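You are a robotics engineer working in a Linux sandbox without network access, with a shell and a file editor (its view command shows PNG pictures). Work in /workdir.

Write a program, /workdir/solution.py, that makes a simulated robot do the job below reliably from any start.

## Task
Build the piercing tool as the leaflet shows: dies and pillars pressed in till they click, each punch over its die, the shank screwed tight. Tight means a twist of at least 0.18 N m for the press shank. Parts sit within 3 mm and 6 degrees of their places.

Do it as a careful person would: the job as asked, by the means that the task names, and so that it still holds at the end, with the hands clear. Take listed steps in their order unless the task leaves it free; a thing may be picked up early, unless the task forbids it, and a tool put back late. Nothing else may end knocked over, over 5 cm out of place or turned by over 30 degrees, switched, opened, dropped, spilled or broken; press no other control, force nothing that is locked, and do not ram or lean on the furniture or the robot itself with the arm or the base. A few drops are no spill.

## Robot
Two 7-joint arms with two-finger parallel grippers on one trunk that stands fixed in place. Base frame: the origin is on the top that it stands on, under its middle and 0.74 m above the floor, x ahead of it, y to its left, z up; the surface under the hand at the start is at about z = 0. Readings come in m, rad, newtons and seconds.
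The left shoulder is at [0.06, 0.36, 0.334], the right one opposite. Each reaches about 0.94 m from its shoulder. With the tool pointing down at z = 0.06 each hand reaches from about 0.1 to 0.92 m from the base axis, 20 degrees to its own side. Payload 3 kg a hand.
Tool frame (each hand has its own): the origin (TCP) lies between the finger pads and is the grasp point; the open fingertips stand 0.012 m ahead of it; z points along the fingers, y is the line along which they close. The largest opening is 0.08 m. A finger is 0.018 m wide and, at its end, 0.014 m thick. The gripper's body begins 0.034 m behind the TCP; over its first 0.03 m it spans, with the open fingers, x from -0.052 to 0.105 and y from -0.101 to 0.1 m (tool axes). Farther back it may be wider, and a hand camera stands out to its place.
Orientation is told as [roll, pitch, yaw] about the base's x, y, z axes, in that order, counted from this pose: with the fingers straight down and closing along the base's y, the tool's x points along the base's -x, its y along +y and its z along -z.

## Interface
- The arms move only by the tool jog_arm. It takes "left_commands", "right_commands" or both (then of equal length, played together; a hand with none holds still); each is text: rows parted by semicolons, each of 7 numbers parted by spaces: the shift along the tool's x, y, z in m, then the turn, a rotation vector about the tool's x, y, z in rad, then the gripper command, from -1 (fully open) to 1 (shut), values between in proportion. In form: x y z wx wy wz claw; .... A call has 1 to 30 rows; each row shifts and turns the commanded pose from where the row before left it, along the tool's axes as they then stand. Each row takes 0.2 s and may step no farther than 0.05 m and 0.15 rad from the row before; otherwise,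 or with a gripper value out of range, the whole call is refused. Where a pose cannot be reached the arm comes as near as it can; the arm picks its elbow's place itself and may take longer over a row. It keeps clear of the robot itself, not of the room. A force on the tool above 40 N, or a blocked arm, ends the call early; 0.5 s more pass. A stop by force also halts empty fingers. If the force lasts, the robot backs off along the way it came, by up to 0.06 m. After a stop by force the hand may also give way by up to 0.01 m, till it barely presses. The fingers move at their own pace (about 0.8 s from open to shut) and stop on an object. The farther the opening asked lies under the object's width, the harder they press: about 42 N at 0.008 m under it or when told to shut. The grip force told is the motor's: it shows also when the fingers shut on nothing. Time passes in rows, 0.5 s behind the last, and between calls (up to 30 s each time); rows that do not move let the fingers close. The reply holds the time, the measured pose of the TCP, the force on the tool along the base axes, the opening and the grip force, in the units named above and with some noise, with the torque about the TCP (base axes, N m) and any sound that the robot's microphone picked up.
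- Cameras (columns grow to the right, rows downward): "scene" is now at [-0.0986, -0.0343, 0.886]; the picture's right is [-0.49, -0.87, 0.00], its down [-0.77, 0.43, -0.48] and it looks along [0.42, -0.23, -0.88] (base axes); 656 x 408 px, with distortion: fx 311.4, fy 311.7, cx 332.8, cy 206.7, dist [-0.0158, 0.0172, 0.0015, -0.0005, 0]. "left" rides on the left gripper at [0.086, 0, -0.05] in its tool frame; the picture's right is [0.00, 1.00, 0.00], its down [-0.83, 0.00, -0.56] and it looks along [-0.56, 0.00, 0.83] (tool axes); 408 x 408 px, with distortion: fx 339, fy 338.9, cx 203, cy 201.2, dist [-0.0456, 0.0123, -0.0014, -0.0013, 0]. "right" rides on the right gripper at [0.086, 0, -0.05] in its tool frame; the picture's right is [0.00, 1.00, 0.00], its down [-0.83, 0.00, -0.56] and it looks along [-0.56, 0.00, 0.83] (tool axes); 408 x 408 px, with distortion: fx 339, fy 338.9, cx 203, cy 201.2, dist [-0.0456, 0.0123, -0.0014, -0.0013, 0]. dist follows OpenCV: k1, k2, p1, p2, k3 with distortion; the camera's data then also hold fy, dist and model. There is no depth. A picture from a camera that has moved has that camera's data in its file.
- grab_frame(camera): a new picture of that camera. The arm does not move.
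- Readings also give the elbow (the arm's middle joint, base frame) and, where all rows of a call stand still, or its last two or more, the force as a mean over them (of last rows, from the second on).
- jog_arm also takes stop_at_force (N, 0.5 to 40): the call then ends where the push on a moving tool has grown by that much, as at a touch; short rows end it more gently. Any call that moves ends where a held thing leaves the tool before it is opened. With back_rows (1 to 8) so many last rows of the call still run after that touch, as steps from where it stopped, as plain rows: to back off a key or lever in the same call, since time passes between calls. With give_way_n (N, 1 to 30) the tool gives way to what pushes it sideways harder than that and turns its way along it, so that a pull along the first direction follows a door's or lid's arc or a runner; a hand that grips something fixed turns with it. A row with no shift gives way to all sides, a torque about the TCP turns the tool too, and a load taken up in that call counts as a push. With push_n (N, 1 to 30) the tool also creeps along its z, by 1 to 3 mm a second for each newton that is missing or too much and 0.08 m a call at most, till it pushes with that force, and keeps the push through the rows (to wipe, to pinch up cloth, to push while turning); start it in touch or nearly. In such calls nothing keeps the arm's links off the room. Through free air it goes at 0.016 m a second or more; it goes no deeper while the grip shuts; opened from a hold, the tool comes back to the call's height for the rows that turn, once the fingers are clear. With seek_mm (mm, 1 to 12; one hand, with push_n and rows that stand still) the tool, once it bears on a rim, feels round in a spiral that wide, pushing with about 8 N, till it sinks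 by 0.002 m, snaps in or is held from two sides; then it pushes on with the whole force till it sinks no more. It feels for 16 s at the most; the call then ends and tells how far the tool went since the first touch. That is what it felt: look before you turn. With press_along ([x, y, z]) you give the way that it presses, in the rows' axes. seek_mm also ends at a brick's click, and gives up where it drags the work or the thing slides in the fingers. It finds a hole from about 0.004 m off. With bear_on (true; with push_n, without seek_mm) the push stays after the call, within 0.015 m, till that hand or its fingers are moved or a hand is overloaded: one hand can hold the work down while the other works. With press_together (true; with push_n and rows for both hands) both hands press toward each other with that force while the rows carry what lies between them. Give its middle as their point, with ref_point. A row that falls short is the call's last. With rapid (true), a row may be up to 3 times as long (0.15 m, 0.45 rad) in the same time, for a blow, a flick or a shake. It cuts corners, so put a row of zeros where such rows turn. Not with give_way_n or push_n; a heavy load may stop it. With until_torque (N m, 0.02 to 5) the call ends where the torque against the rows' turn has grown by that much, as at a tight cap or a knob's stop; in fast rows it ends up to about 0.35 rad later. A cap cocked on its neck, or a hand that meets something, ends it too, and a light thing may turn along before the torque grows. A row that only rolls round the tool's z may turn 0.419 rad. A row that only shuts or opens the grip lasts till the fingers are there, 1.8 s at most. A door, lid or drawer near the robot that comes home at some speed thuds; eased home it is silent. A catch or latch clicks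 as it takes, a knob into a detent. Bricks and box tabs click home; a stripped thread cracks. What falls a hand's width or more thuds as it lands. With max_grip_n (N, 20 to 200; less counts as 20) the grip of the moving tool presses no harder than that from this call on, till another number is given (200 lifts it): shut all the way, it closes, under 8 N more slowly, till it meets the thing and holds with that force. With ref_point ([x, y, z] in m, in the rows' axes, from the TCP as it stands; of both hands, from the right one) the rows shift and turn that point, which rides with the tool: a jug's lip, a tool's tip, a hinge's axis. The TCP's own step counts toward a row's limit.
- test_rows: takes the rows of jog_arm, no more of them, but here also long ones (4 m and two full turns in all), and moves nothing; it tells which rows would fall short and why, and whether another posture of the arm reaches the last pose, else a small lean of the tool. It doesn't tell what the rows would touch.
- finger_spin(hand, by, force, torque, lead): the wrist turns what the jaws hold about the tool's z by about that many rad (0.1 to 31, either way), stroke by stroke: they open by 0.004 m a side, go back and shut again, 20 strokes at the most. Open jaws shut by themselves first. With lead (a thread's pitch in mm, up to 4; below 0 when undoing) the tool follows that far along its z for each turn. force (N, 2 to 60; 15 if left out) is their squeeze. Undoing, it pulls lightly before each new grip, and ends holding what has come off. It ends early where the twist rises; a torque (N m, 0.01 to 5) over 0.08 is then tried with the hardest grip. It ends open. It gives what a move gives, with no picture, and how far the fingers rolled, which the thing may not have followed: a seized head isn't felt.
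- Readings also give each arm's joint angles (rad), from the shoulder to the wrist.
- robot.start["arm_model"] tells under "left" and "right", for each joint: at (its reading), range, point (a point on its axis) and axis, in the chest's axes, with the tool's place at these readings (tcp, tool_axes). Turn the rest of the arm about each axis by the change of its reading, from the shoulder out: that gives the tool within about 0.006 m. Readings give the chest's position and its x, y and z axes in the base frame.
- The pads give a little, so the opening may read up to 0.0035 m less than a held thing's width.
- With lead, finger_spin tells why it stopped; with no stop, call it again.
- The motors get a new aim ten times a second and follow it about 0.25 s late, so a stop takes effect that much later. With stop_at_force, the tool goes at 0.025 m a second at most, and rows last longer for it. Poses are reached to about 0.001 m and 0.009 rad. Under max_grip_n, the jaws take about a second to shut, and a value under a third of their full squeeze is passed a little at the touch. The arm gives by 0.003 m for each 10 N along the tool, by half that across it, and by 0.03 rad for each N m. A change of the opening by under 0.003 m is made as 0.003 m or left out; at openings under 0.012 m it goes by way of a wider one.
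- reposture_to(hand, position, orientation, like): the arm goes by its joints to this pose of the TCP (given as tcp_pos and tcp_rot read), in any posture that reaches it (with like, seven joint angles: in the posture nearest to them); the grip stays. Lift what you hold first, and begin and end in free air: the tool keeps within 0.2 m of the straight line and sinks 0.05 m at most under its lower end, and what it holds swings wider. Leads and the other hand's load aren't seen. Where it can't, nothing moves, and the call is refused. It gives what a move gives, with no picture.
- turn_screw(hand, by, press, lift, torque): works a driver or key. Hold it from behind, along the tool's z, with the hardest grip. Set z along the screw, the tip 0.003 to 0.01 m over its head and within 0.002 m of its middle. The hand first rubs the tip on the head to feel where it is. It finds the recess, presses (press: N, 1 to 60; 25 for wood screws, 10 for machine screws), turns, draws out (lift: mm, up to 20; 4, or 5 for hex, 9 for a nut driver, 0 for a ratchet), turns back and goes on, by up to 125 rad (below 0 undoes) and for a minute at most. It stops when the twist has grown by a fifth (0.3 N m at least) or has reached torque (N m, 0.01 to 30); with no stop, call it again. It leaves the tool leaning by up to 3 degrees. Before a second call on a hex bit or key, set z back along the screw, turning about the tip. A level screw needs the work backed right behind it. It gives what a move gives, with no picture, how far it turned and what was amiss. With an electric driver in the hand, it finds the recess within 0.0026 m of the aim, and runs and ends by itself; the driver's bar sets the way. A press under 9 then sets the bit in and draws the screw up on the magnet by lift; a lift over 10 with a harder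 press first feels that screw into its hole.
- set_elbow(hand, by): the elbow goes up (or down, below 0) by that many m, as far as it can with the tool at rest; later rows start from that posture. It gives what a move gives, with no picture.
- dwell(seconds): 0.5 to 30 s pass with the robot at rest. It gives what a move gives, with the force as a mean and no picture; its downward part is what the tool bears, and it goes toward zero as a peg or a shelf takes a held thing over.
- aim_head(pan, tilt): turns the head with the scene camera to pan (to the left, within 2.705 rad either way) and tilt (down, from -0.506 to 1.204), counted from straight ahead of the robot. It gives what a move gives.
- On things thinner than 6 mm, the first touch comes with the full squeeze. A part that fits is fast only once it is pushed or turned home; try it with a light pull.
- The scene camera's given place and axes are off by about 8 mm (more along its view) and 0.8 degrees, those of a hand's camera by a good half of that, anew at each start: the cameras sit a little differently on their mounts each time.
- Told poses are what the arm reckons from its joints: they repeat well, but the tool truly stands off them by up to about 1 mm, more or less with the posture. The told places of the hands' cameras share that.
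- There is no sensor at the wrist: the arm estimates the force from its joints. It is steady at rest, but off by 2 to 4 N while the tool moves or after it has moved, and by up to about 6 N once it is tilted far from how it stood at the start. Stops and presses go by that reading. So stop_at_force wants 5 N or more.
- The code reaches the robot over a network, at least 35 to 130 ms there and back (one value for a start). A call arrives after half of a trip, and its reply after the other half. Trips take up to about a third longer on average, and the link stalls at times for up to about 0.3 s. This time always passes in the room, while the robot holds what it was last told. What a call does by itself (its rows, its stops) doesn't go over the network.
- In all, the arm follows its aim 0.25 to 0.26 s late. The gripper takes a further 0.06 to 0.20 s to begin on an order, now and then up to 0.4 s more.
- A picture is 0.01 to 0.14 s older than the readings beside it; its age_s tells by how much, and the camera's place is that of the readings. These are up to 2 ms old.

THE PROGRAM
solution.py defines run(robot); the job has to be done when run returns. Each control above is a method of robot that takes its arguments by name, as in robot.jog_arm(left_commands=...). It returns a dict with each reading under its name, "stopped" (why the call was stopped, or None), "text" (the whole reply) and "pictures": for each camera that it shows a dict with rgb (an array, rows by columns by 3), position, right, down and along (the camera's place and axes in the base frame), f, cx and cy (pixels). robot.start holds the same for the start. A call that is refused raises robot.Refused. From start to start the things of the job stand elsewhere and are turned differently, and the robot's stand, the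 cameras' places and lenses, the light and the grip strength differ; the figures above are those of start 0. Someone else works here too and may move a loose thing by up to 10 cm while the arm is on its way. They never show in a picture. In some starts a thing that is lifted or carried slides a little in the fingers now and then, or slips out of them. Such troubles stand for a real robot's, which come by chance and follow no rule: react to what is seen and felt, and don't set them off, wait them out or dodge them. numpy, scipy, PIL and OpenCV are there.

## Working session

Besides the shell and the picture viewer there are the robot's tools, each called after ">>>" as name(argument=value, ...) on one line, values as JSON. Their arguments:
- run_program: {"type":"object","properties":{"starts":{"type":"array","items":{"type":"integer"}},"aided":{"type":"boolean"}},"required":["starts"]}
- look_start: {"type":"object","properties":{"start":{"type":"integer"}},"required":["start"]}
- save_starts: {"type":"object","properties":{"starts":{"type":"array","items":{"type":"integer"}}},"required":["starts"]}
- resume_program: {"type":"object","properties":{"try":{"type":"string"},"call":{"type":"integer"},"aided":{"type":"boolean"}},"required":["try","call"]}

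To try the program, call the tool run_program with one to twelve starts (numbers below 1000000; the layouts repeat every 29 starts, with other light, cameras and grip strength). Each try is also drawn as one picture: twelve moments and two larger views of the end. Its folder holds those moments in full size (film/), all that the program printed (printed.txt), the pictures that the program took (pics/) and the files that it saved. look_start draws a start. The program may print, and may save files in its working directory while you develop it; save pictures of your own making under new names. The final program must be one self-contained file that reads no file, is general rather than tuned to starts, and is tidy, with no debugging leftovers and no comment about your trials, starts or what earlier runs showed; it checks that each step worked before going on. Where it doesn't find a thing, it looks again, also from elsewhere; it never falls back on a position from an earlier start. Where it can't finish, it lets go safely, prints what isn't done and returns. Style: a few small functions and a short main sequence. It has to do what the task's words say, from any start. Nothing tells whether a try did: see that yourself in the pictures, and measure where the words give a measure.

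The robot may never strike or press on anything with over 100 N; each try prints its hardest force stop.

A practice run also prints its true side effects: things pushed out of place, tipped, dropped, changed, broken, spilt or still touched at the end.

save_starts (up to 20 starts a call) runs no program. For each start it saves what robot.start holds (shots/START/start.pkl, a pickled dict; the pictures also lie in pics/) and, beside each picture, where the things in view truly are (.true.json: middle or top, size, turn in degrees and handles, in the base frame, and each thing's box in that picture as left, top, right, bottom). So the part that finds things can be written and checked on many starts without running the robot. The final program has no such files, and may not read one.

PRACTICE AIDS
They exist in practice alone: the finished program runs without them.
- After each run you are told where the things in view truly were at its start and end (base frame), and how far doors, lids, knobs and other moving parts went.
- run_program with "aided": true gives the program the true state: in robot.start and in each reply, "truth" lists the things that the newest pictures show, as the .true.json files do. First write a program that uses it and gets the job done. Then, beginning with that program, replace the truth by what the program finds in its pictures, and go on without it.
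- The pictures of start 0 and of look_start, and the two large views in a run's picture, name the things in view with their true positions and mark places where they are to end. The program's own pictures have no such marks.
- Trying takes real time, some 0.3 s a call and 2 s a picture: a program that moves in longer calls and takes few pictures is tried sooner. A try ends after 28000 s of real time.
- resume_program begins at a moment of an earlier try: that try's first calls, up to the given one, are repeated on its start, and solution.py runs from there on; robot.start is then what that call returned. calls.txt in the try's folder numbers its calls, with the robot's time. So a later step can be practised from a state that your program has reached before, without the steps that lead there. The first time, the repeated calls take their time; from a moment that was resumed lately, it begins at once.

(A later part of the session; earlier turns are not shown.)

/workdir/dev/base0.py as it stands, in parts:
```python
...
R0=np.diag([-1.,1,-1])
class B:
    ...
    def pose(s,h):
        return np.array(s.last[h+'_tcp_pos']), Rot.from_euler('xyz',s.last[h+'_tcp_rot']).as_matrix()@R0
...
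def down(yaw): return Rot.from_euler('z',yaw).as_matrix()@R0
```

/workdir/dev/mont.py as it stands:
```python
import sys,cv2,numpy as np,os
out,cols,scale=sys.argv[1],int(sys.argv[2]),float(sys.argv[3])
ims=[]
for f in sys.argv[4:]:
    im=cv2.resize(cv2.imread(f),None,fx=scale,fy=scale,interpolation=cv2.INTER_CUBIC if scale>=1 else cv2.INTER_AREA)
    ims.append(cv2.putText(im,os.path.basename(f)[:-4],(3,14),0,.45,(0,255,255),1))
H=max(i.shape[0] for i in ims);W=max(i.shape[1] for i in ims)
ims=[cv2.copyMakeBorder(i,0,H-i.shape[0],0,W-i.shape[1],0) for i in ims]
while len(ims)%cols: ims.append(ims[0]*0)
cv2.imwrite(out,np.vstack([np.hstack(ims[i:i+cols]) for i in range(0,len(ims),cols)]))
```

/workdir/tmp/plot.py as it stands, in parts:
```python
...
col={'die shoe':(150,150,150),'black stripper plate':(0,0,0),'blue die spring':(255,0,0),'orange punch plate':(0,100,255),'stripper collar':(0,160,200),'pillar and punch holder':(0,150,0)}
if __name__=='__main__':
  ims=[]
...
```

```bash
cd /workdir; cat > dev/kin0.py <<'E'
def rz(a):
    c,s,o=np.cos(a),np.sin(a),np.zeros_like(a,float)
    return np.stack([c,-s,o,s,c,o,o,o,o+1],-1).reshape(np.shape(a)+(3,3))
def ry(a):
    c,s,o=np.cos(a),np.sin(a),np.zeros_like(a,float)
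    return np.stack([c,o,s,o,o+1,o,-s,o,c],-1).reshape(np.shape(a)+(3,3))
UP,FORE,HAND=np.array([.0825,0,.316]),np.array([-.0825,0,.384]),np.array([-.088,0,.207])
SH={'left':np.array([.06,.36,.334]),'right':np.array([.06,-.36,.334])}
SG={'left':np.array([-1,1,-1,1,-1,1,-1]),'right':np.ones(7)}
LIM=np.array([[-2.86234, 2.86234], [-1.72788, 1.72788], [-2.86234, 2.86234], [0.10472, 3.03687], [-2.86234, 2.86234], [-0.57596, 3.12414], [-3.64774, 2.07694]])
def fk(h,q):
    q=np.asarray(q)*SG[h]
    R3=rz(q[...,0])@ry(q[...,1])@rz(q[...,2]);R4=R3@ry(q[...,3]);R6=R4@rz(q[...,4])@ry(q[...,5])
    return SH[h]+R3@UP+R4@FORE+R6@HAND,R6@rz(q[...,6])
def ik(h,p,R):
    q7=np.arange(-3.6,3.6,.05)
    R6=R@rz(-q7);w=p-R6@HAND-SH[h]
    with np.errstate(invalid='ignore'):
        q4=np.arctan2(UP[0],UP[2])-np.arctan2(FORE[0],FORE[2])+np.arccos(((w*w).sum(-1)-UP@UP-FORE@FORE)/2/np.linalg.norm(UP)/np.linalg.norm(FORE))
        v=ry(-q4)@UP+FORE;u=np.einsum('nji,nj->ni',R6,w);out=[]
        for a in(1,-1):
            q6=(a*np.arccos(v[:,2]/np.hypot(u[:,0],u[:,2]))-np.arctan2(u[:,0],u[:,2])+2)%(2*np.pi)-2
            t=np.einsum('nij,nj->ni',ry(q6),u);q5=np.arctan2(-t[:,1]*v[:,0],t[:,0]*v[:,0])
            R3=R6@np.swapaxes(ry(q4)@rz(q5)@ry(q6),1,2)
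            for b in(1,-1):
                out.append(np.c_[np.arctan2(b*R3[:,1,2],b*R3[:,0,2]),b*np.arccos(R3[:,2,2]),np.arctan2(b*R3[:,2,1],-b*R3[:,2,0]),q4,q5,q6,q7])
    q=np.vstack(out)*SG[h]
    return q[((q>LIM[:,0]+.05)&(q<LIM[:,1]-.05)).all(1)]
E
cat dev/base0.py dev/kin0.py > tmp/t.py; cat >> tmp/t.py <<'E'
import os
for s in (0,1,2,3,5):
    d=pickle.load(open(f'shots/{s}/start.pkl','rb'))
    for h in SH:
        for q in (d[h+'_joint angles'],d['arm_model'][h]['at']):
          p,R=fk(h,q); Q=ik(h,p,R)
          print(h,np.round((p-d[h+'_tcp_pos'])*1e3,1),np.round(Rot.from_matrix(R@R0).as_euler('xyz')-d[h+'_tcp_rot'],4),len(Q),np.abs(fk(h,Q)[0]-p).max().round(8),np.abs(Q-q).max(1).min().round(3))
E
python3 tmp/t.py | head -8
cat dev/base0.py dev/kin0.py > solution.py; cat >> solution.py <<'E'
def go(b,h,p,R):
    Q=ik(h,np.array(p),R); q0=np.array(b.last[h+'_joint angles'])
    if not len(Q): print('no ik',h,p); return False
    q=Q[np.argmin(((Q-q0)**2).sum(1)*.3+Q[:,2]**2+Q[:,4]**2*.3)]
    t=b.last['time']
    try:
        b.last=r=b.r.reposture_to(hand=h,position=[float(x) for x in p],orientation=Rot.from_matrix(R@R0).as_euler('xyz').tolist(),like=q.tolist())
    except b.r.Refused as e:
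        print('refused',e); return False
    p1,R1=b.pose(h)
    print(h,np.round(p,3),'dt %.1f dq %.2f'%(r['time']-t,np.abs(q-q0).max()),'err',np.round((p1-p)*1e3,1),'qerr',np.round(r[h+'_joint angles']-q,3),'fk',np.round((fk(h,r[h+'_joint angles'])[0]-p1)*1e3,1),r['stopped'])
    return True
DATA=[]
def shot(b,h,tag):
    a=b.last
    b.last=b.r.dwell(seconds=.5)
    g=b.r.grab_frame(camera=h)
    DATA.append(dict(tag=tag,h=h,pic=g['pictures'][h],read={k:v for k,v in b.last.items() if k.startswith(h)},read0={k:v for k,v in a.items() if k.startswith(h)}))
def view(b,h,t,yaw,pitch,dist,tag):
    R=rz(yaw)@ry(pitch)@R0
    p=np.array(t)-R@(np.array([.086,0,-.05])+np.array([-.559,0,.829])*dist)
    if go(b,h,p,R): shot(b,h,tag)
def run(robot):
    b=B(robot)
    go(b,'left',[.5,.3,.45],down(0))
    for y,pt,d in((0,0,.3),(.8,0,.3),(1.6,0,.3),(2.6,0,.33),(.8,.5,.3),(0,.5,.35),(-.8,0,.3),(-1.6,0,.35),(0,.5,.19),(.8,.5,.19),(.8,0,.17)):
        view(b,'right',[.388,-.192,.02],y,pt,d,'shoe')
    for n,t in(('stripper',[.442,-.338,.01]),('spring',[.386,-.501,.02]),('collar',[.573,-.311,.01]),('sdie',[.513,-.248,.01])):
        for y,pt,d in((.8,0,.15),(.8,.5,.17),(-.6,0,.15),(-.6,.5,.15)):
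            view(b,'right',t,y,pt,d,n)
    for y,pt,d in((1,0,.25),(1,.5,.25),(1.8,0,.2),(1.,-.4,.2)):
        view(b,'right',[.194,-.038,.07],y,pt,d,'pillar')
    for y,pt,d in((1.4,0,.17),(1.4,.5,.18),(1.4,-.4,.18),(2,0,.15)):
        view(b,'right',[.282,-.023,.05],y,pt,d,'punch')
    go(b,'right',[.4,-.3,.35],down(1))
    view(b,'right',[.5,.3,.5],1.57,-1,.45,'hand')
    go(b,'left',[.45,.1,.45],down(0))
    view(b,'right',[.45,.1,.5],1.57,-1,.33,'hand')
    go(b,'left',[.45,.1,.45],down(-1.57))
    shot(b,'right','hand')
    go(b,'left',[.5,.3,.45],down(0))
    go(b,'right',[.4,-.3,.35],down(1.5))
    view(b,'right',[0,0,.25],2.2,-.7,.5,'post')
    view(b,'right',[0,0,.6],2.2,-1.1,.55,'post')
    go(b,'right',[.4,-.3,.35],down(1.5))
    view(b,'right',[0,0,.1],2.9,-.4,.5,'post')
    go(b,'right',[.4,-.3,.35],down(0))
    go(b,'right',[.2,-.8,.4],down(-1))
    robot.grab_frame(camera='scene')
    go(b,'left',[.3,-.1,.4],down(-1))
    for n,t in(('plate',[.245,-.343,.02]),('ldie',[.275,-.246,.01])):
        for y,pt,d in((-1.3,0,.2),(-1.3,.4,.19),(-.6,0,.16),(-2,0,.16),(-1.3,-.3,.16)):
            view(b,'left',t,y,pt,d,n)
    go(b,'left',[.15,-.17,.2],down(-1.5))
    for y,pt,d in((-1.57,-.1,.2),(-1.57,-.3,.2),(-2,-.1,.2)):
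        view(b,'left',[.092,-.179,.03],y,pt,d,'shank')
    pickle.dump(DATA,open('data.pkl','wb'))
E
```

```text
left [0.4 0.3 0.2] [ 0.0005 -0.0009  0.0004] 39 0.0 0.073
left [-0.   0.1  0. ] [ 0.0002  0.0003 -0.0003] 39 0.0 0.071
right [-0.2 -0.1 -0. ] [ 0.0007 -0.0009 -0.0009] 72 0.0 0.009
right [-0.1 -0.  -0.1] [0.0004 0.0001 0.0004] 72 0.0 0.007
left [ 0.1 -0.   0.1] [-0.0007 -0.0003  0.0013] 63 0.0 0.004
left [ 0.1 -0.2  0.2] [ 0.0005 -0.0002  0.0006] 63 0.0 0.003
right [ 0.6 -0.   0. ] [ 0.0011 -0.0003 -0.0014] 58 0.0 0.043
right [-0.1 -0.  -0.1] [-0.0007  0.0002  0.0008] 58 0.0 0.037
```

>>> run_program(starts=[0], aided=true)

```text
start 0: the program ran to its end; ended at 182 s after 156 calls; force stops 0; side effects: none; picture: runs/006_start0/film.png
truly, at the start (base frame, m): die shoe middle [0.388, -0.192, 0.01], turned -143.0 degrees; stripper collar middle [0.573, -0.311, 0.006], turned -120.0 degrees; blue die spring middle [0.363, -0.403, 0.014], turned 98.0 degrees; stripper collar middle [0.685, -0.381, 0.006], turned -113.0 degrees; blue die spring middle [0.386, -0.501, 0.014], turned 30.0 degrees; large piercing punch middle [0.308, -0.027, 0.031], turned 152.0 degrees; small piercing punch middle [0.256, -0.02, 0.031], turned 131.0 degrees; black stripper plate middle [0.442, -0.338, 0.005], turned -55.0 degrees; orange punch plate middle [0.245, -0.343, 0.018], turned -73.0 degrees; guide pillar middle [0.157, -0.001, 0.052], turned -45.0 degrees; guide pillar middle [0.194, -0.038, 0.052], turned -45.0 degrees; large die button middle [0.275, -0.246, 0.01], turned -110.0 degrees; small die button middle [0.513, -0.248, 0.01], turned 162.0 degrees; press shank middle [0.092, -0.179, 0.018], turned -130.0 degrees; piercing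 tool leaflet middle [0.612, -0.075, 0.133], turned -40.0 degrees; reducer leaflet middle [0.605, 0.323, 0.133], turned 135.0 degrees
truly, at the end (base frame, m): die shoe middle [0.388, -0.192, 0.01], turned -143.0 degrees; stripper collar middle [0.573, -0.311, 0.006], turned -120.0 degrees; blue die spring middle [0.363, -0.403, 0.014], turned 98.0 degrees; stripper collar middle [0.685, -0.381, 0.006], turned -113.0 degrees; blue die spring middle [0.386, -0.501, 0.014], turned 30.0 degrees; large piercing punch middle [0.308, -0.027, 0.031], turned 152.0 degrees; black stripper plate middle [0.442, -0.338, 0.005], turned -55.0 degrees; orange punch plate middle [0.245, -0.343, 0.018], turned -73.0 degrees; small die button middle [0.513, -0.248, 0.01], turned 162.0 degrees; press shank middle [0.092, -0.179, 0.018], turned -130.0 degrees
eft [0.5  0.3  0.45] dt 2.5 dq 1.15 err [-0.3  0.3 -0.5] qerr [-0.026 -0.002  0.022  0.005  0.006 -0.004 -0.005] fk [ 0.1  0.3 -0.5] None
right [ 0.4  -0.3   0.35] dt 2.0 dq 0.91 err [ 0.1 -0.1  0. ] qerr [ 0.012 -0.002 -0.012  0.003 -0.005 -0.004  0.004] fk [-0.1  0.2 -0.1] None
right [ 0.225 -0.31   0.404] dt 2.0 dq 0.80 err [-0.4 -0.3  0.2] qerr [ 0.015 -0.009 -0.009  0.001 -0.007 -0.005  0.012] fk [0.2 0.1 0.3] None
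right [ 0.272 -0.374  0.587] dt 2.0 dq 0.65 err [ 0.1 -0.1  0.4] qerr [ 0.043 -0.009 -0.03   0.003 -0.    -0.014  0.019] fk [-0.   0.2 -0.1] None
right [ 0.4  -0.3   0.35] dt 2.7 dq 1.29 err [ 0.  -0.4 -0.3] qerr [-0.017 -0.002  0.015  0.001  0.01   0.    -0.012] fk [-0.2  0.1  0.1] None
right [ 0.311 -0.077  0.36 ] dt 2.1 dq 0.94 err [-0.1 -0.1  0.1] qerr [ 0.019  0.001 -0.019  0.    -0.004 -0.001 -0.003] fk [ 0.2 -0.1  0.2] None
right [ 0.4  -0.3   0.35] dt 4.2 dq 2.40 err [ 0.1  0.1 -0.2] qerr [ 0.008  0.002 -0.009  0.001 -0.004 -0.001  0.008] fk [-0.  -0.6 -0.2] None
right [ 0.2 -0.8  0.4] dt 3.1 dq 0.95 err [ 0.9 -0.1 -0.5] qerr [ 0.027  0.001 -0.022 -0.002 -0.011  0.001  0.006] fk [ 0.  -0.3  0.4] None
left [ 0.3 -0.1  0.4] dt 2.6 dq 0.55 err [0.4 0.6 0.5] qerr [-0.027 -0.002  0.024 -0.001  0.006  0.004 -0.008] fk [-0.3  0.2 -0.1] None
refused it found no way there; nothing moved
no ik left [ 0.25121981 -0.36540439  0.12689341]
refused it found no way there; nothing moved
refused it found no way there; nothing moved
refused it found no way there; nothing moved
left [ 0.268 -0.221  0.126] dt 3.1 dq 0.63 err [0.3 0.7 0.2] qerr [-0.019 -0.001  0.019  0.005 -0.016 -0.005  0.014] fk [-0.1  0.2 -0.4] None
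refused it found no way there; nothing moved
left [ 0.272 -0.244  0.093] dt 2.0 dq 0.64 err [ 0.   0.1 -0.4] qerr [-0.015  0.002  0.015 -0.004 -0.01   0.005  0.01 ] fk [ 0.7 -0.1  0.4] None
left [ 0.276 -0.243  0.093] dt 2.8 dq 1.36 err [-0.   0.3 -0. ] qerr [-0.023  0.002  0.024 -0.001 -0.027  0.005  0.019] fk [0.3 0.1 0.2] None
left [ 0.268 -0.219  0.088] dt 1.7 dq 0.53 err [1.  0.1 0.1] qerr [ 0.003  0.    -0.004 -0.002  0.006 -0.    -0.004] fk [ 0.3 -0.6  0.6] None
left [ 0.15 -0.17  0.2 ] dt 1.8 dq 0.58 err [ 0.  -0.2  0.4] qerr [-0.072 -0.001  0.072  0.002 -0.018 -0.003  0.011] fk [ 0.   0.4 -0.4] None
refused it found no way there; nothing moved
refused it found no way there; nothing moved
left [ 0.107 -0.145  0.143] dt 1.8 dq 0.51 err [ 0.1 -0.4 -0. ] qerr [-0.067  0.001  0.065  0.    -0.021 -0.001  0.012] fk [-0.3  0.2  0.2] None
```

```bash
cd /workdir; ls -l --time-style=full-iso runs/006_start0 | cut -c25-; head -37 runs/006_start0/printed.txt | cut -c1-80; python3 - <<'E'
import pickle,cv2,numpy as np,glob
D=pickle.load(open(glob.glob('runs/006_start0/**/data.pkl',recursive=True)[0],'rb'))
print([(i,d['tag']) for i,d in enumerate(D)])
import os; os.makedirs('tmp/d6',exist_ok=True)
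for i,d in enumerate(D): cv2.imwrite(f'tmp/d6/{i:02d}{d["tag"]}.png',d['pic']['rgb'][...,::-1])
E
python3 dev/mont.py tmp/a.png 3 1.2 tmp/d6/*hand* tmp/d6/*post*;  python3 dev/mont.py tmp/b.png 4 1.1 tmp/d6/*pillar* tmp/d6/*punch* tmp/d6/*shank* tmp/d6/*ldie* 
```

```text
     3106 1970-01-01 00:00:00.000000000 +0000 calls.txt
 23032373 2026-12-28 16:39:39.725220287 +0000 data.pkl
     4096 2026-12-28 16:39:45.757220542 +0000 film
  1637712 1970-01-01 00:00:00.000000000 +0000 film.png
     4096 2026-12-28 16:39:39.701177729 +0000 pics
     8418 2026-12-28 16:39:38.753220246 +0000 printed.txt
     6282 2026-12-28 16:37:43.845200903 +0000 solution.py
left [0.5  0.3  0.45] dt 2.1 dq 0.83 err [0.  0.4 0.3] qerr [-0.006  0.     0.00
right [ 0.306 -0.192  0.219] dt 2.1 dq 0.85 err [ 0.2  0.  -0.1] qerr [-0.003  0
right [ 0.331 -0.251  0.219] dt 2.1 dq 0.76 err [ 0.  -0.5  0.4] qerr [-0.028  0
right [ 0.39  -0.274  0.219] dt 2.5 dq 1.08 err [ 0.2 -0.1 -0.4] qerr [-0.     0
right [ 0.472 -0.243  0.244] dt 2.4 dq 1.10 err [ 0.3 -0.2  0. ] qerr [ 0.012  0
right [ 0.404 -0.175  0.234] dt 3.8 dq 2.10 err [ 0.3 -0.1 -0.3] qerr [ 0.081  0
right [ 0.407 -0.192  0.283] dt 1.6 dq 0.49 err [-0.5 -0.3  0.4] qerr [-0.021 -0
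right [ 0.331 -0.133  0.219] dt 2.5 dq 1.15 err [-0.1  0.1 -0.4] qerr [-0.017  0
right [ 0.391 -0.082  0.26 ] dt 2.3 dq 0.80 err [-0.1 -0.3  0.1] qerr [-0.026 -0
right [ 0.422 -0.192  0.124] dt 3.3 dq 1.68 err [-0.2  0.2 -0.4] qerr [-0.014  0
right [ 0.412 -0.168  0.124] dt 1.5 dq 0.40 err [ 0.  -0.3 -0. ] qerr [ 0.003  0
right [ 0.382 -0.198  0.111] dt 2.0 dq 0.74 err [-0.1  0.2 -0.4] qerr [-0.143 -0
right [ 0.443 -0.336  0.084] dt 1.6 dq 0.38 err [-0.2 -0.1 -0.2] qerr [-0.01   0
right [ 0.467 -0.312  0.094] dt 1.8 dq 0.66 err [0.2 0.2 0.1] qerr [-0.027  0.00
right [ 0.444 -0.339  0.084] dt 2.3 dq 0.99 err [ 0.3  0.3 -0. ] qerr [ 0.05   0
right [ 0.473 -0.359  0.074] dt 1.8 dq 0.64 err [0.3 0.4 0.3] qerr [ 0.019 -0.00
right [ 0.387 -0.499  0.094] dt 3.0 dq 1.50 err [ 0.5  0.3 -0.1] qerr [ 0.105  0
right [ 0.411 -0.475  0.104] dt 2.0 dq 0.70 err [-0.2  0.3 -0. ] qerr [ 0.002  0
right [ 0.388 -0.502  0.094] dt 1.9 dq 0.70 err [-0.3  0.1 -0.1] qerr [ 0.147 -0
right [ 0.417 -0.522  0.084] dt 1.9 dq 0.68 err [-0.1  0.1 -0.5] qerr [ 0.02  -0
right [ 0.574 -0.309  0.084] dt 1.9 dq 0.69 err [ 0.1  0.8 -0. ] qerr [ 0.007 -0
right [ 0.598 -0.285  0.094] dt 1.9 dq 0.68 err [-0.1  0.5 -0. ] qerr [-0.008  0
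right [ 0.575 -0.312  0.084] dt 2.3 dq 1.05 err [-0.1  0.1 -0.2] qerr [ 0.016 -0
right [ 0.604 -0.332  0.074] dt 1.8 dq 0.65 err [-0.1 -0.   0.3] qerr [ 0.007 -0
right [ 0.514 -0.246  0.084] dt 2.2 dq 0.90 err [-0.2  0.2  0.5] qerr [-0.011 -0
right [ 0.538 -0.222  0.094] dt 2.0 dq 0.71 err [-0.2 -0.3 -0. ] qerr [-0.018  0
right [ 0.515 -0.249  0.084] dt 2.4 dq 1.09 err [-0.2 -0.1  0.2] qerr [ 0.025  0
right [ 0.544 -0.269  0.074] dt 1.8 dq 0.59 err [ 0.  -0.5  0.3] qerr [ 0.015 -0
right [ 0.165 -0.083  0.227] dt 2.8 dq 1.14 err [-0.3  0.1 -0.2] qerr [-0.012 -0
right [ 0.209 -0.014  0.234] dt 1.9 dq 0.60 err [ 0.4 -0.3  0.2] qerr [-0.059  0
right [ 0.2   -0.063  0.186] dt 1.9 dq 0.75 err [-0.1  0.3  0.4] qerr [-0.006 -0
right [ 0.157 -0.096  0.167] dt 3.6 dq 2.01 err [ 0.1 -0.5  0.9] qerr [ 0.011 -0
right [ 0.28  -0.032  0.141] dt 3.7 dq 2.02 err [ 0.2 -0.   0.1] qerr [-0.111 -0
right [0.288 0.011 0.144] dt 1.9 dq 0.68 err [ 0.2 -0.1 -0.1] qerr [-0.017 -0.00
right [ 0.273 -0.074  0.136] dt 3.0 dq 1.56 err [-0.2 -0.1  0.3] qerr [ 0.063 -0
right [ 0.281 -0.021  0.124] dt 3.5 dq 1.89 err [-0.1 -0.1  0.5] qerr [-0.117 -0
right [ 0.4  -0.3   0.35] dt 2.0 dq 0.74 err [-0.2 -0.2 -0.6] qerr [ 0.022 -0.00
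[(0, 'shoe'), (1, 'shoe'), (2, 'shoe'), (3, 'shoe'), (4, 'shoe'), (5, 'shoe'), (6, 'shoe'), (7, 'shoe'), (8, 'shoe'), (9, 'shoe'), (10, 'shoe'), (11, 'stripper'), (12, 'stripper'), (13, 'stripper'), (14, 'stripper'), (15, 'spring'), (16, 'spring'), (17, 'spring'), (18, 'spring'), (19, 'collar'), (20, 'collar'), (21, 'collar'), (22, 'collar'), (23, 'sdie'), (24, 'sdie'), (25, 'sdie'), (26, 'sdie'), (27, 'pillar'), (28, 'pillar'), (29, 'pillar'), (30, 'pillar'), (31, 'punch'), (32, 'punch'), (33, 'punch'), (34, 'punch'), (35, 'hand'), (36, 'hand'), (37, 'hand'), (38, 'post'), (39, 'post'), (40, 'post'), (41, 'ldie'), (42, 'ldie'), (43, 'ldie'), (44, 'ldie'), (45, 'shank')]
```

View /workdir/tmp/a.png

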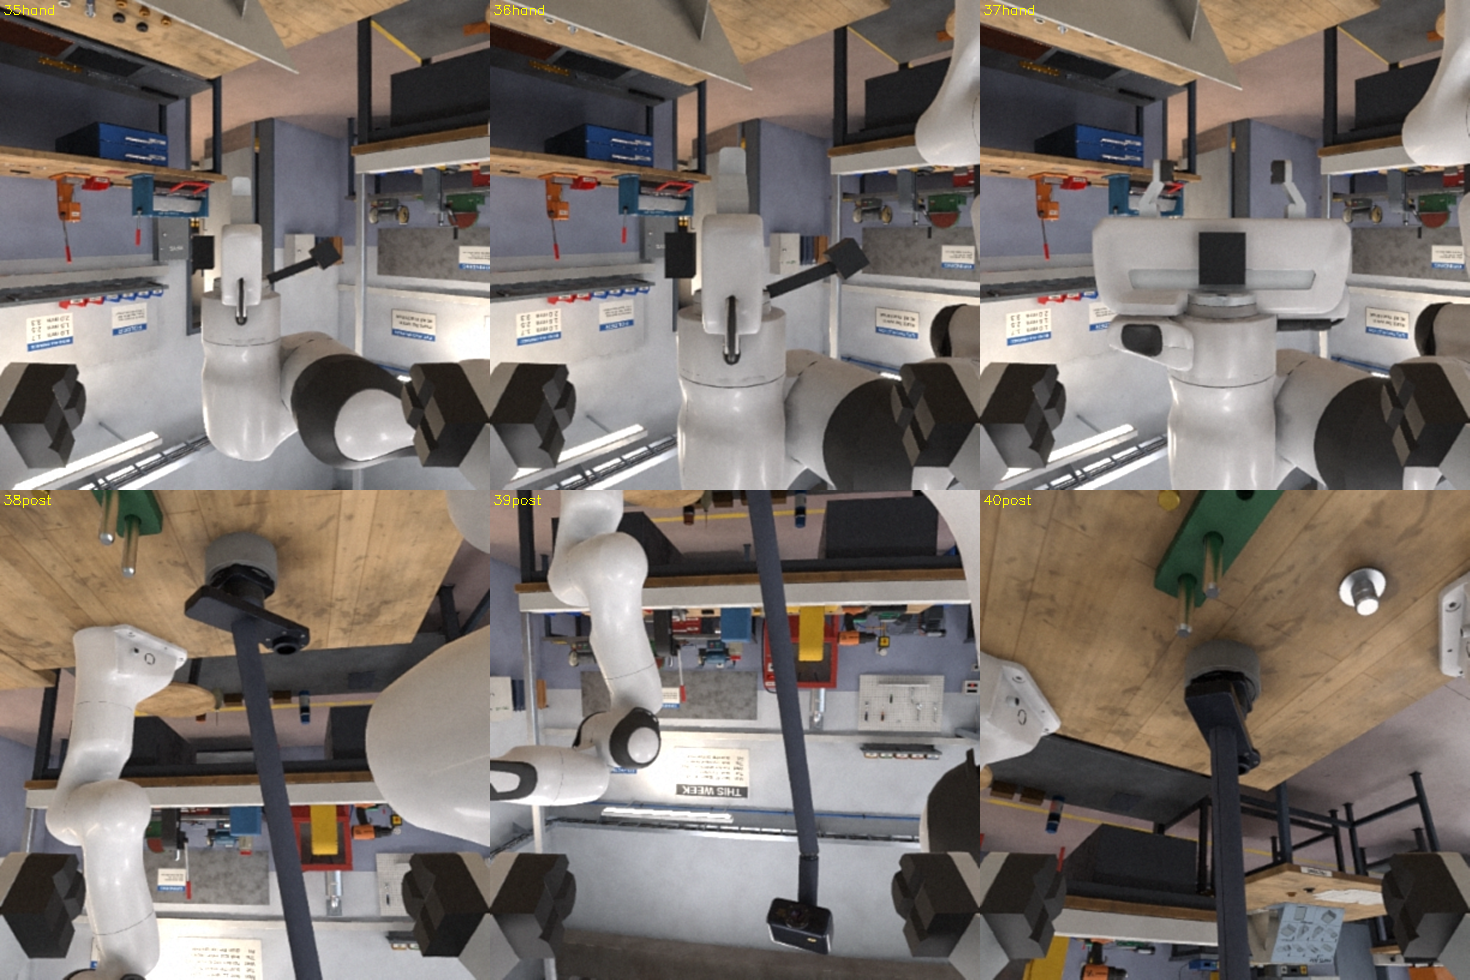

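View /workdir/tmp/b.png

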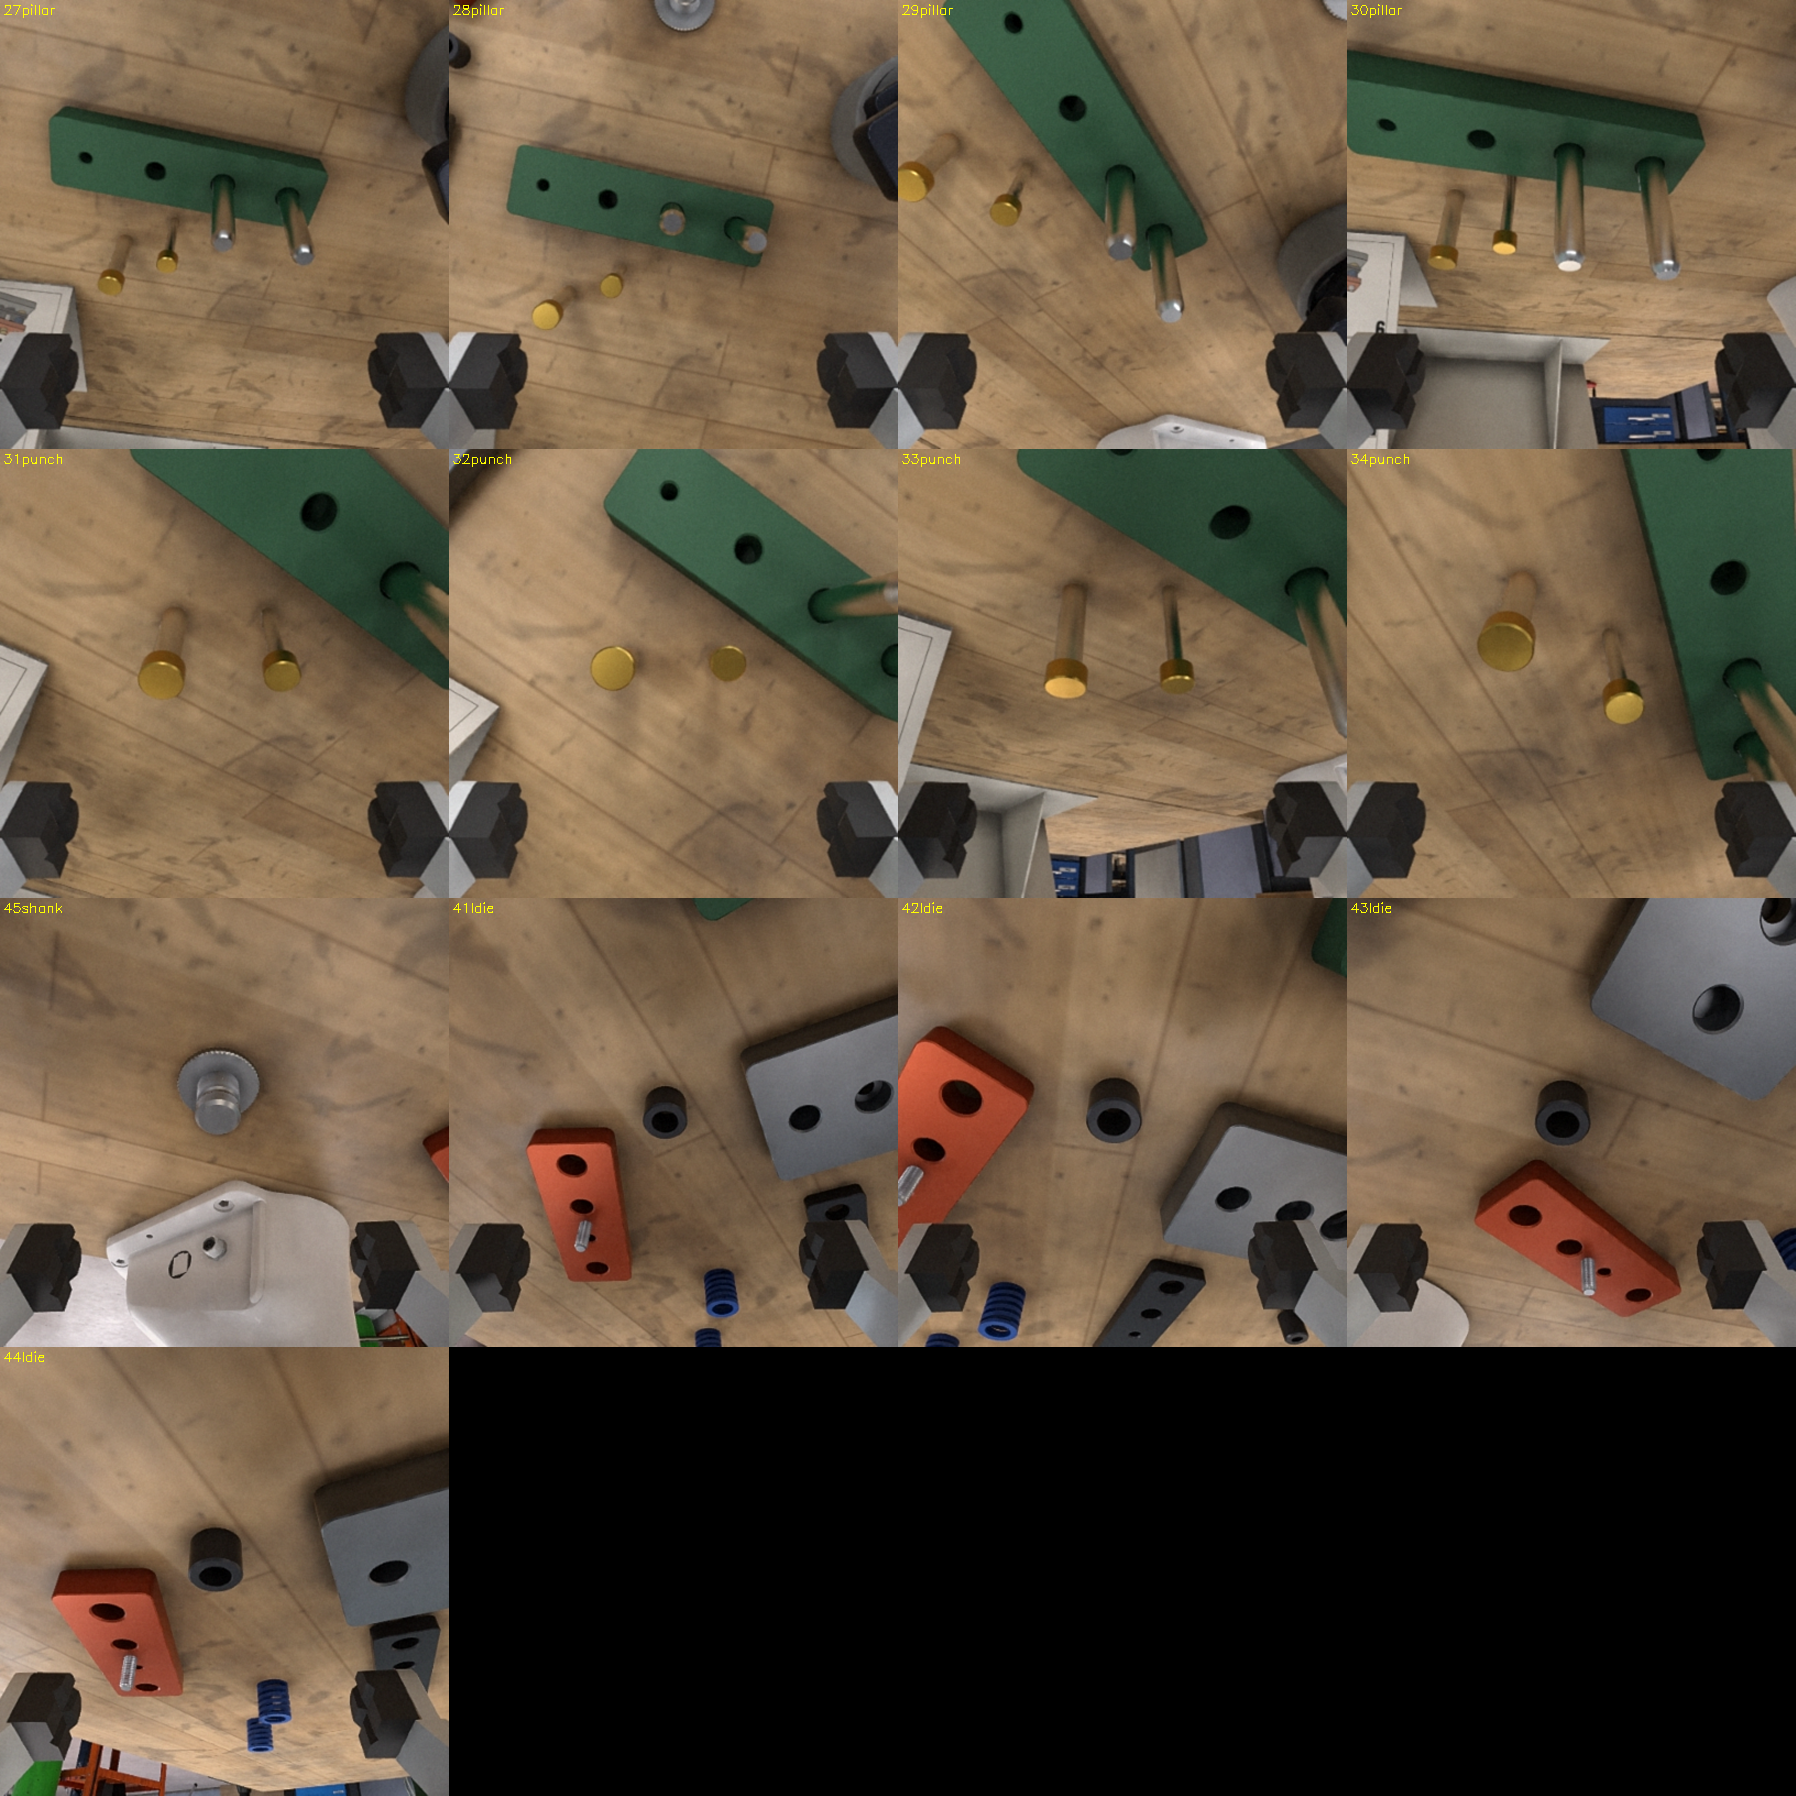

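```bash
cd /workdir
cat > dev/cal0.py <<'E'
import pickle,cv2,numpy as np,itertools
from scipy.spatial.transform import Rotation as Rot
from scipy.optimize import least_squares
class Cam:
    def __init__(s,p,d=np.zeros(6)):
        s.rgb=p['rgb'];s.K=np.array([[p['f'],0,p['cx']],[0,p['fy'],p['cy']],[0,0,1]]);s.dist=np.array(p['dist'],float)
        s.R0=Rot.from_matrix(np.c_[p['right'],p['down'],p['along']]).as_matrix();s.p0=np.array(p['position']);s.set(d)
    def set(s,d):
        s.R=s.R0@Rot.from_rotvec(d[3:]).as_matrix();s.p=s.p0+s.R0@d[:3];return s
    def proj(s,X):
        c=(X-s.p)@s.R;z=np.maximum(c[...,2],1e-3);x,y=c[...,0]/z,c[...,1]/z;r=x*x+y*y;k1,k2,p1,p2,_=s.dist
        g=1+k1*r+k2*r*r
        return np.stack([s.K[0,0]*(x*g+2*p1*x*y+p2*(r+2*x*x))+s.K[0,2],s.K[1,1]*(y*g+p1*(r+2*y*y)+2*p2*x*y)+s.K[1,2]],-1)
    def rays(s,uv):
        n=cv2.undistortPoints(np.array(uv,float).reshape(-1,1,2),s.K,s.dist)[:,0];return np.c_[n,np.ones(len(n))]
    def hit(s,n,z=0):
        d=n@s.R.T;return s.p+d*((z-s.p[2])/d[:,2:3])
    def ortho(s,c,half,res,z=0,yaw=0):
        g=np.arange(-half,half+1e-9,res);a,b=np.meshgrid(g,g)
        X=np.stack([c[0]+a*np.cos(yaw)-b*np.sin(yaw),c[1]+a*np.sin(yaw)+b*np.cos(yaw),a*0+z],-1);uv=s.proj(X).astype(np.float32)
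        return cv2.remap(s.rgb,uv[...,0],uv[...,1],cv2.INTER_CUBIC),uv,X
def matches(A,B,c):
    O=[]
    for C in(A,B):
        im,uv,X=C.ortho(c,.25,.001)
        f=cv2.GaussianBlur(im.astype(np.float32),(0,0),1)+5
        ok=(uv>3).all(-1)&(uv[...,0]<404)&(uv[...,1]<295)
        ch=np.log(f[...,[0,2]]/f[...,1:2]);ok&=np.linalg.norm(ch-np.median(ch[ok],0),axis=-1)<.17
        L=np.log(f.sum(-1));O.append((L-cv2.GaussianBlur(L,(0,0),5),cv2.erode(ok.astype(np.uint8),np.ones((57,57)),borderValue=0)))
    P,Q=[],[];r=20;m=14
    for i in range(40,460,20):
      for j in range(40,460,20):
        if O[0][1][i,j] and O[1][1][i,j]:
            S=cv2.matchTemplate(O[1][0][i-r-m:i+r+m+1,j-r-m:j+r+m+1],O[0][0][i-r:i+r+1,j-r:j+r+1],cv2.TM_CCOEFF_NORMED)
            y,x=np.unravel_index(S.argmax(),S.shape)
            if S[y,x]>.6 and 0<x<2*m and 0<y<2*m:
                w=S[y-1:y+2,x-1:x+2];g=np.array([w[1,2]-w[1,0],w[2,1]-w[0,1]])/2;xy=(w[2,2]+w[0,0]-w[0,2]-w[2,0])/4
                d=-np.linalg.solve([[w[1,2]+w[1,0]-2*w[1,1],xy],[xy,w[2,1]+w[0,1]-2*w[1,1]]],g)
                P.append(X[i,j]);Q.append(X[i,j]+np.r_[x-m+d[0],y-m+d[1],0]*.001)
    if len(P)<3: return None
    return A.rays(A.proj(np.array(P))),B.rays(B.proj(np.array(Q)))
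def calib(C,c,freez=True,verbose=False):
    x=np.zeros(7)
    for it in range(2):
        M=[(a,b,m) for a,b in itertools.combinations(C,2) if (m:=matches(a,b,c)) is not None]
        def f(x):
            for k in C:k.set(x[:6])
            return np.concatenate([(a.hit(m[0],x[6]*freez)-b.hit(m[1],x[6]*freez))[:,:2].ravel() for a,b,m in M]+[x*.01])*1e3
        s=least_squares(f,x,loss='soft_l1',f_scale=.4,x_scale=1e-3);x=s.x;f(x)
    if verbose:
        for a,b,m in M[:12]:
            e=(a.hit(m[0],x[6])-b.hit(m[1],x[6]))[:,:2]*1e3;print(C.index(a),C.index(b),len(e),np.median(e,0).round(2),np.median(np.abs(e-np.median(e,0)),0).round(2))
    print((x*1e3).round(2),len(s.fun),np.median(np.abs(s.fun)).round(3))
    return x
if __name__=='__main__':
    D=pickle.load(open('runs/006_start0/data.pkl','rb'))
    calib([Cam(d['pic']) for d in D[:11]],[.388,-.192],True,True)
    calib([Cam(d['pic']) for d in D[:11]],[.388,-.192],False)
    calib([Cam(D[i]['pic']) for i in(0,3,4,7)],[.388,-.192],True)
    calib([Cam(D[i]['pic']) for i in(0,3,4,7)],[.388,-.192],False)
    calib([Cam(d['pic']) for d in D[11:27]],[.48,-.33],True)
    calib([Cam(d['pic']) for d in D[11:27]],[.48,-.33],False)
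    calib([Cam(d['pic']) for d in D[:27]],[.45,-.28],True)
    calib([Cam(d['pic']) for d in D[41:46]],[.275,-.246],False)
    R0=np.diag([-1.,1,-1]);T=[]
    for d in D:
        h=d['h'];R=Rot.from_euler('xyz',d['read'][h+'_tcp_rot']).as_matrix()@R0;c=Cam(d['pic'])
        T.append(np.r_[R.T@(c.p-d['read'][h+'_tcp_pos']),Rot.from_matrix(R.T@c.R).as_rotvec(),np.array(d['read'][h+'_tcp_pos'])-d['read0'][h+'_tcp_pos']])
    print(np.mean(T,0).round(5),(np.std(T,0)*1e3).round(2)); print(Rot.from_rotvec(np.mean(T,0)[3:6]).as_matrix().round(4))
E
time python3 dev/cal0.py
```

```text
0 1 9 [ 0.14 -0.2 ] [0.13 0.08]
0 2 5 [-0.26 -0.37] [0.05 0.22]
0 3 7 [-0.13 -0.19] [0.12 0.07]
0 4 6 [ 0.38 -0.36] [0.22 0.21]
0 5 10 [-0.04  0.12] [0.12 0.04]
0 6 10 [ 0.15 -0.44] [0.08 0.06]
0 7 9 [0.03 0.38] [0.07 0.07]
1 2 11 [-0.41  0.14] [0.12 0.17]
1 3 11 [-0.27 -0.  ] [0.19 0.08]
1 4 9 [0.07 0.03] [0.19 0.07]
1 5 14 [-0.19  0.31] [0.09 0.04]
1 6 8 [-0.1  -0.11] [0.06 0.14]
[-2.36  2.91  2.76  1.98 11.11 -8.53  1.61] 633 0.23
[-2.7   2.    0.64  1.17 11.99 -8.83  0.  ] 701 0.311
[-1.51  2.98  6.34  2.36  8.26 -1.85  2.03] 119 0.192
[-2.38  2.06  6.1   2.27 11.02 -5.87  0.  ] 115 0.353
[-2.35  1.62  2.45 -2.74 15.05  2.68  1.08] 61 0.133
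[ -4.35  -0.12   3.02 -10.65  25.21   4.86   0.  ] 51 0.242
[-1.58  3.06  2.21  2.28  8.66 -3.28  1.65] 591 0.256
[ 1.41  2.38 -5.27  2.42  3.99  2.59  0.  ] 13 0.024
[ 8.60400e-02 -7.00000e-05 -5.13400e-02 -4.67450e-01 -4.67200e-01
  1.51917e+00 -1.00000e-05 -3.00000e-05  3.00000e-05] [0.45 0.43 0.29 1.08 1.06 0.77 0.21 0.2  0.22]
[[ 6.000e-04 -8.272e-01 -5.619e-01]
 [ 1.000e+00  5.000e-04  3.000e-04]
 [ 0.000e+00 -5.619e-01  8.272e-01]]
real	1m8.577s
user	0m55.885s
sys	0m16.751s
```

```bash
cd /workdir; cat > tmp/t.py <<'E'
import sys; sys.path.insert(0,'dev')
from cal0 import *
D=pickle.load(open('runs/006_start0/data.pkl','rb'))
R0=np.diag([-1.,1,-1])
for i in (0,1,2,3,4,7,11,13,19,20,27,30,38,39,41,42,43,45):
    d=D[i];h=d['h'];R=Rot.from_euler('xyz',d['read'][h+'_tcp_rot']).as_matrix()@R0;c=Cam(d['pic'])
    print(i,h,d['read'][h+'_tcp_pos'],((c.p-d['read'][h+'_tcp_pos']-R@[.086,0,-.0513])*1e3).round(1))
x=np.array([-2.36,2.91,2.76,1.98,11.11,-8.53])*1e-3
def o(i,c,z,yaw,half=.08,res=.0002,hh=.045):
    im=Cam(D[i]['pic'],x*(D[i]['h']=='right')).ortho(c,half,res,z+.0016,np.radians(yaw))[0];n=len(im)//2;k=int(hh/res)
    im=(255*(im[n-k:n+k,:800]/255)**.7).astype(np.uint8)
    for t in range(0,800,50): cv2.line(im,(t,0),(t,10),(255,0,0))
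    return im
a=np.vstack([o(8,[.388,-.192],.02,-143),o(12,[.442,-.338],.01,-55,hh=.03),o(41,[.245,-.343],.018,-73,hh=.035)])
def crop(i,c,w=50):
    C=Cam(D[i]['pic'],x*(D[i]['h']=='right'));u,v=C.proj(np.array(c)).astype(int)
    return cv2.resize((255*(C.rgb[v-w:v+w,u-w:u+w]/255)**.7).astype(np.uint8)[::-1,::-1],(366,366),interpolation=cv2.INTER_CUBIC)
b=np.vstack([np.hstack([crop(15,[.386,-.501,.014]),crop(19,[.573,-.311,.006])]),np.hstack([crop(23,[.513,-.248,.01]),crop(45,[.092,-.179,.018],55)]),np.hstack([crop(33,[.308,-.027,.035],60),crop(30,[.194,-.038,.07],65)])])
cv2.imwrite('tmp/a.png',np.hstack([a[:1098],b])[...,::-1])
E
python3 tmp/t.py
```

```text
0 right [0.3066, -0.192, 0.2185] [0.5 0.3 0.1]
1 right [0.3311, -0.251, 0.2191] [0.2 0.  0.2]
2 right [0.3905, -0.2736, 0.2185] [ 0.7 -0.   0.1]
3 right [0.4726, -0.2431, 0.2439] [ 1.   0.4 -0.1]
4 right [0.4048, -0.1751, 0.2334] [-0.4 -0.2  0.3]
7 right [0.391, -0.0827, 0.2603] [0.6 0.2 0.2]
11 right [0.4433, -0.3368, 0.084] [0.3 0.4 0.3]
13 right [0.444, -0.3388, 0.0842] [0.1 0.3 0.1]
19 right [0.5742, -0.3092, 0.0846] [ 0.3 -0.1  0.1]
20 right [0.5978, -0.2854, 0.0942] [0.  0.1 0.3]
27 right [0.1652, -0.0832, 0.2273] [ 0.2 -0.1  0.2]
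30 right [0.1568, -0.0962, 0.1673] [ 0.6  0.4 -0.2]
38 right [0.2252, -0.3098, 0.4042] [0.1 0.8 0.3]
39 right [0.2721, -0.3738, 0.5871] [-0.   1.  -0.1]
41 left [0.2684, -0.2204, 0.126] [ 0.2  0.7 -0.1]
42 left [0.2724, -0.2439, 0.093] [ 0.3  0.7 -0.3]
43 left [0.2765, -0.2426, 0.0926] [0.5 0.4 0. ]
45 left [0.1077, -0.1456, 0.1427] [0.4 0.8 0. ]
```

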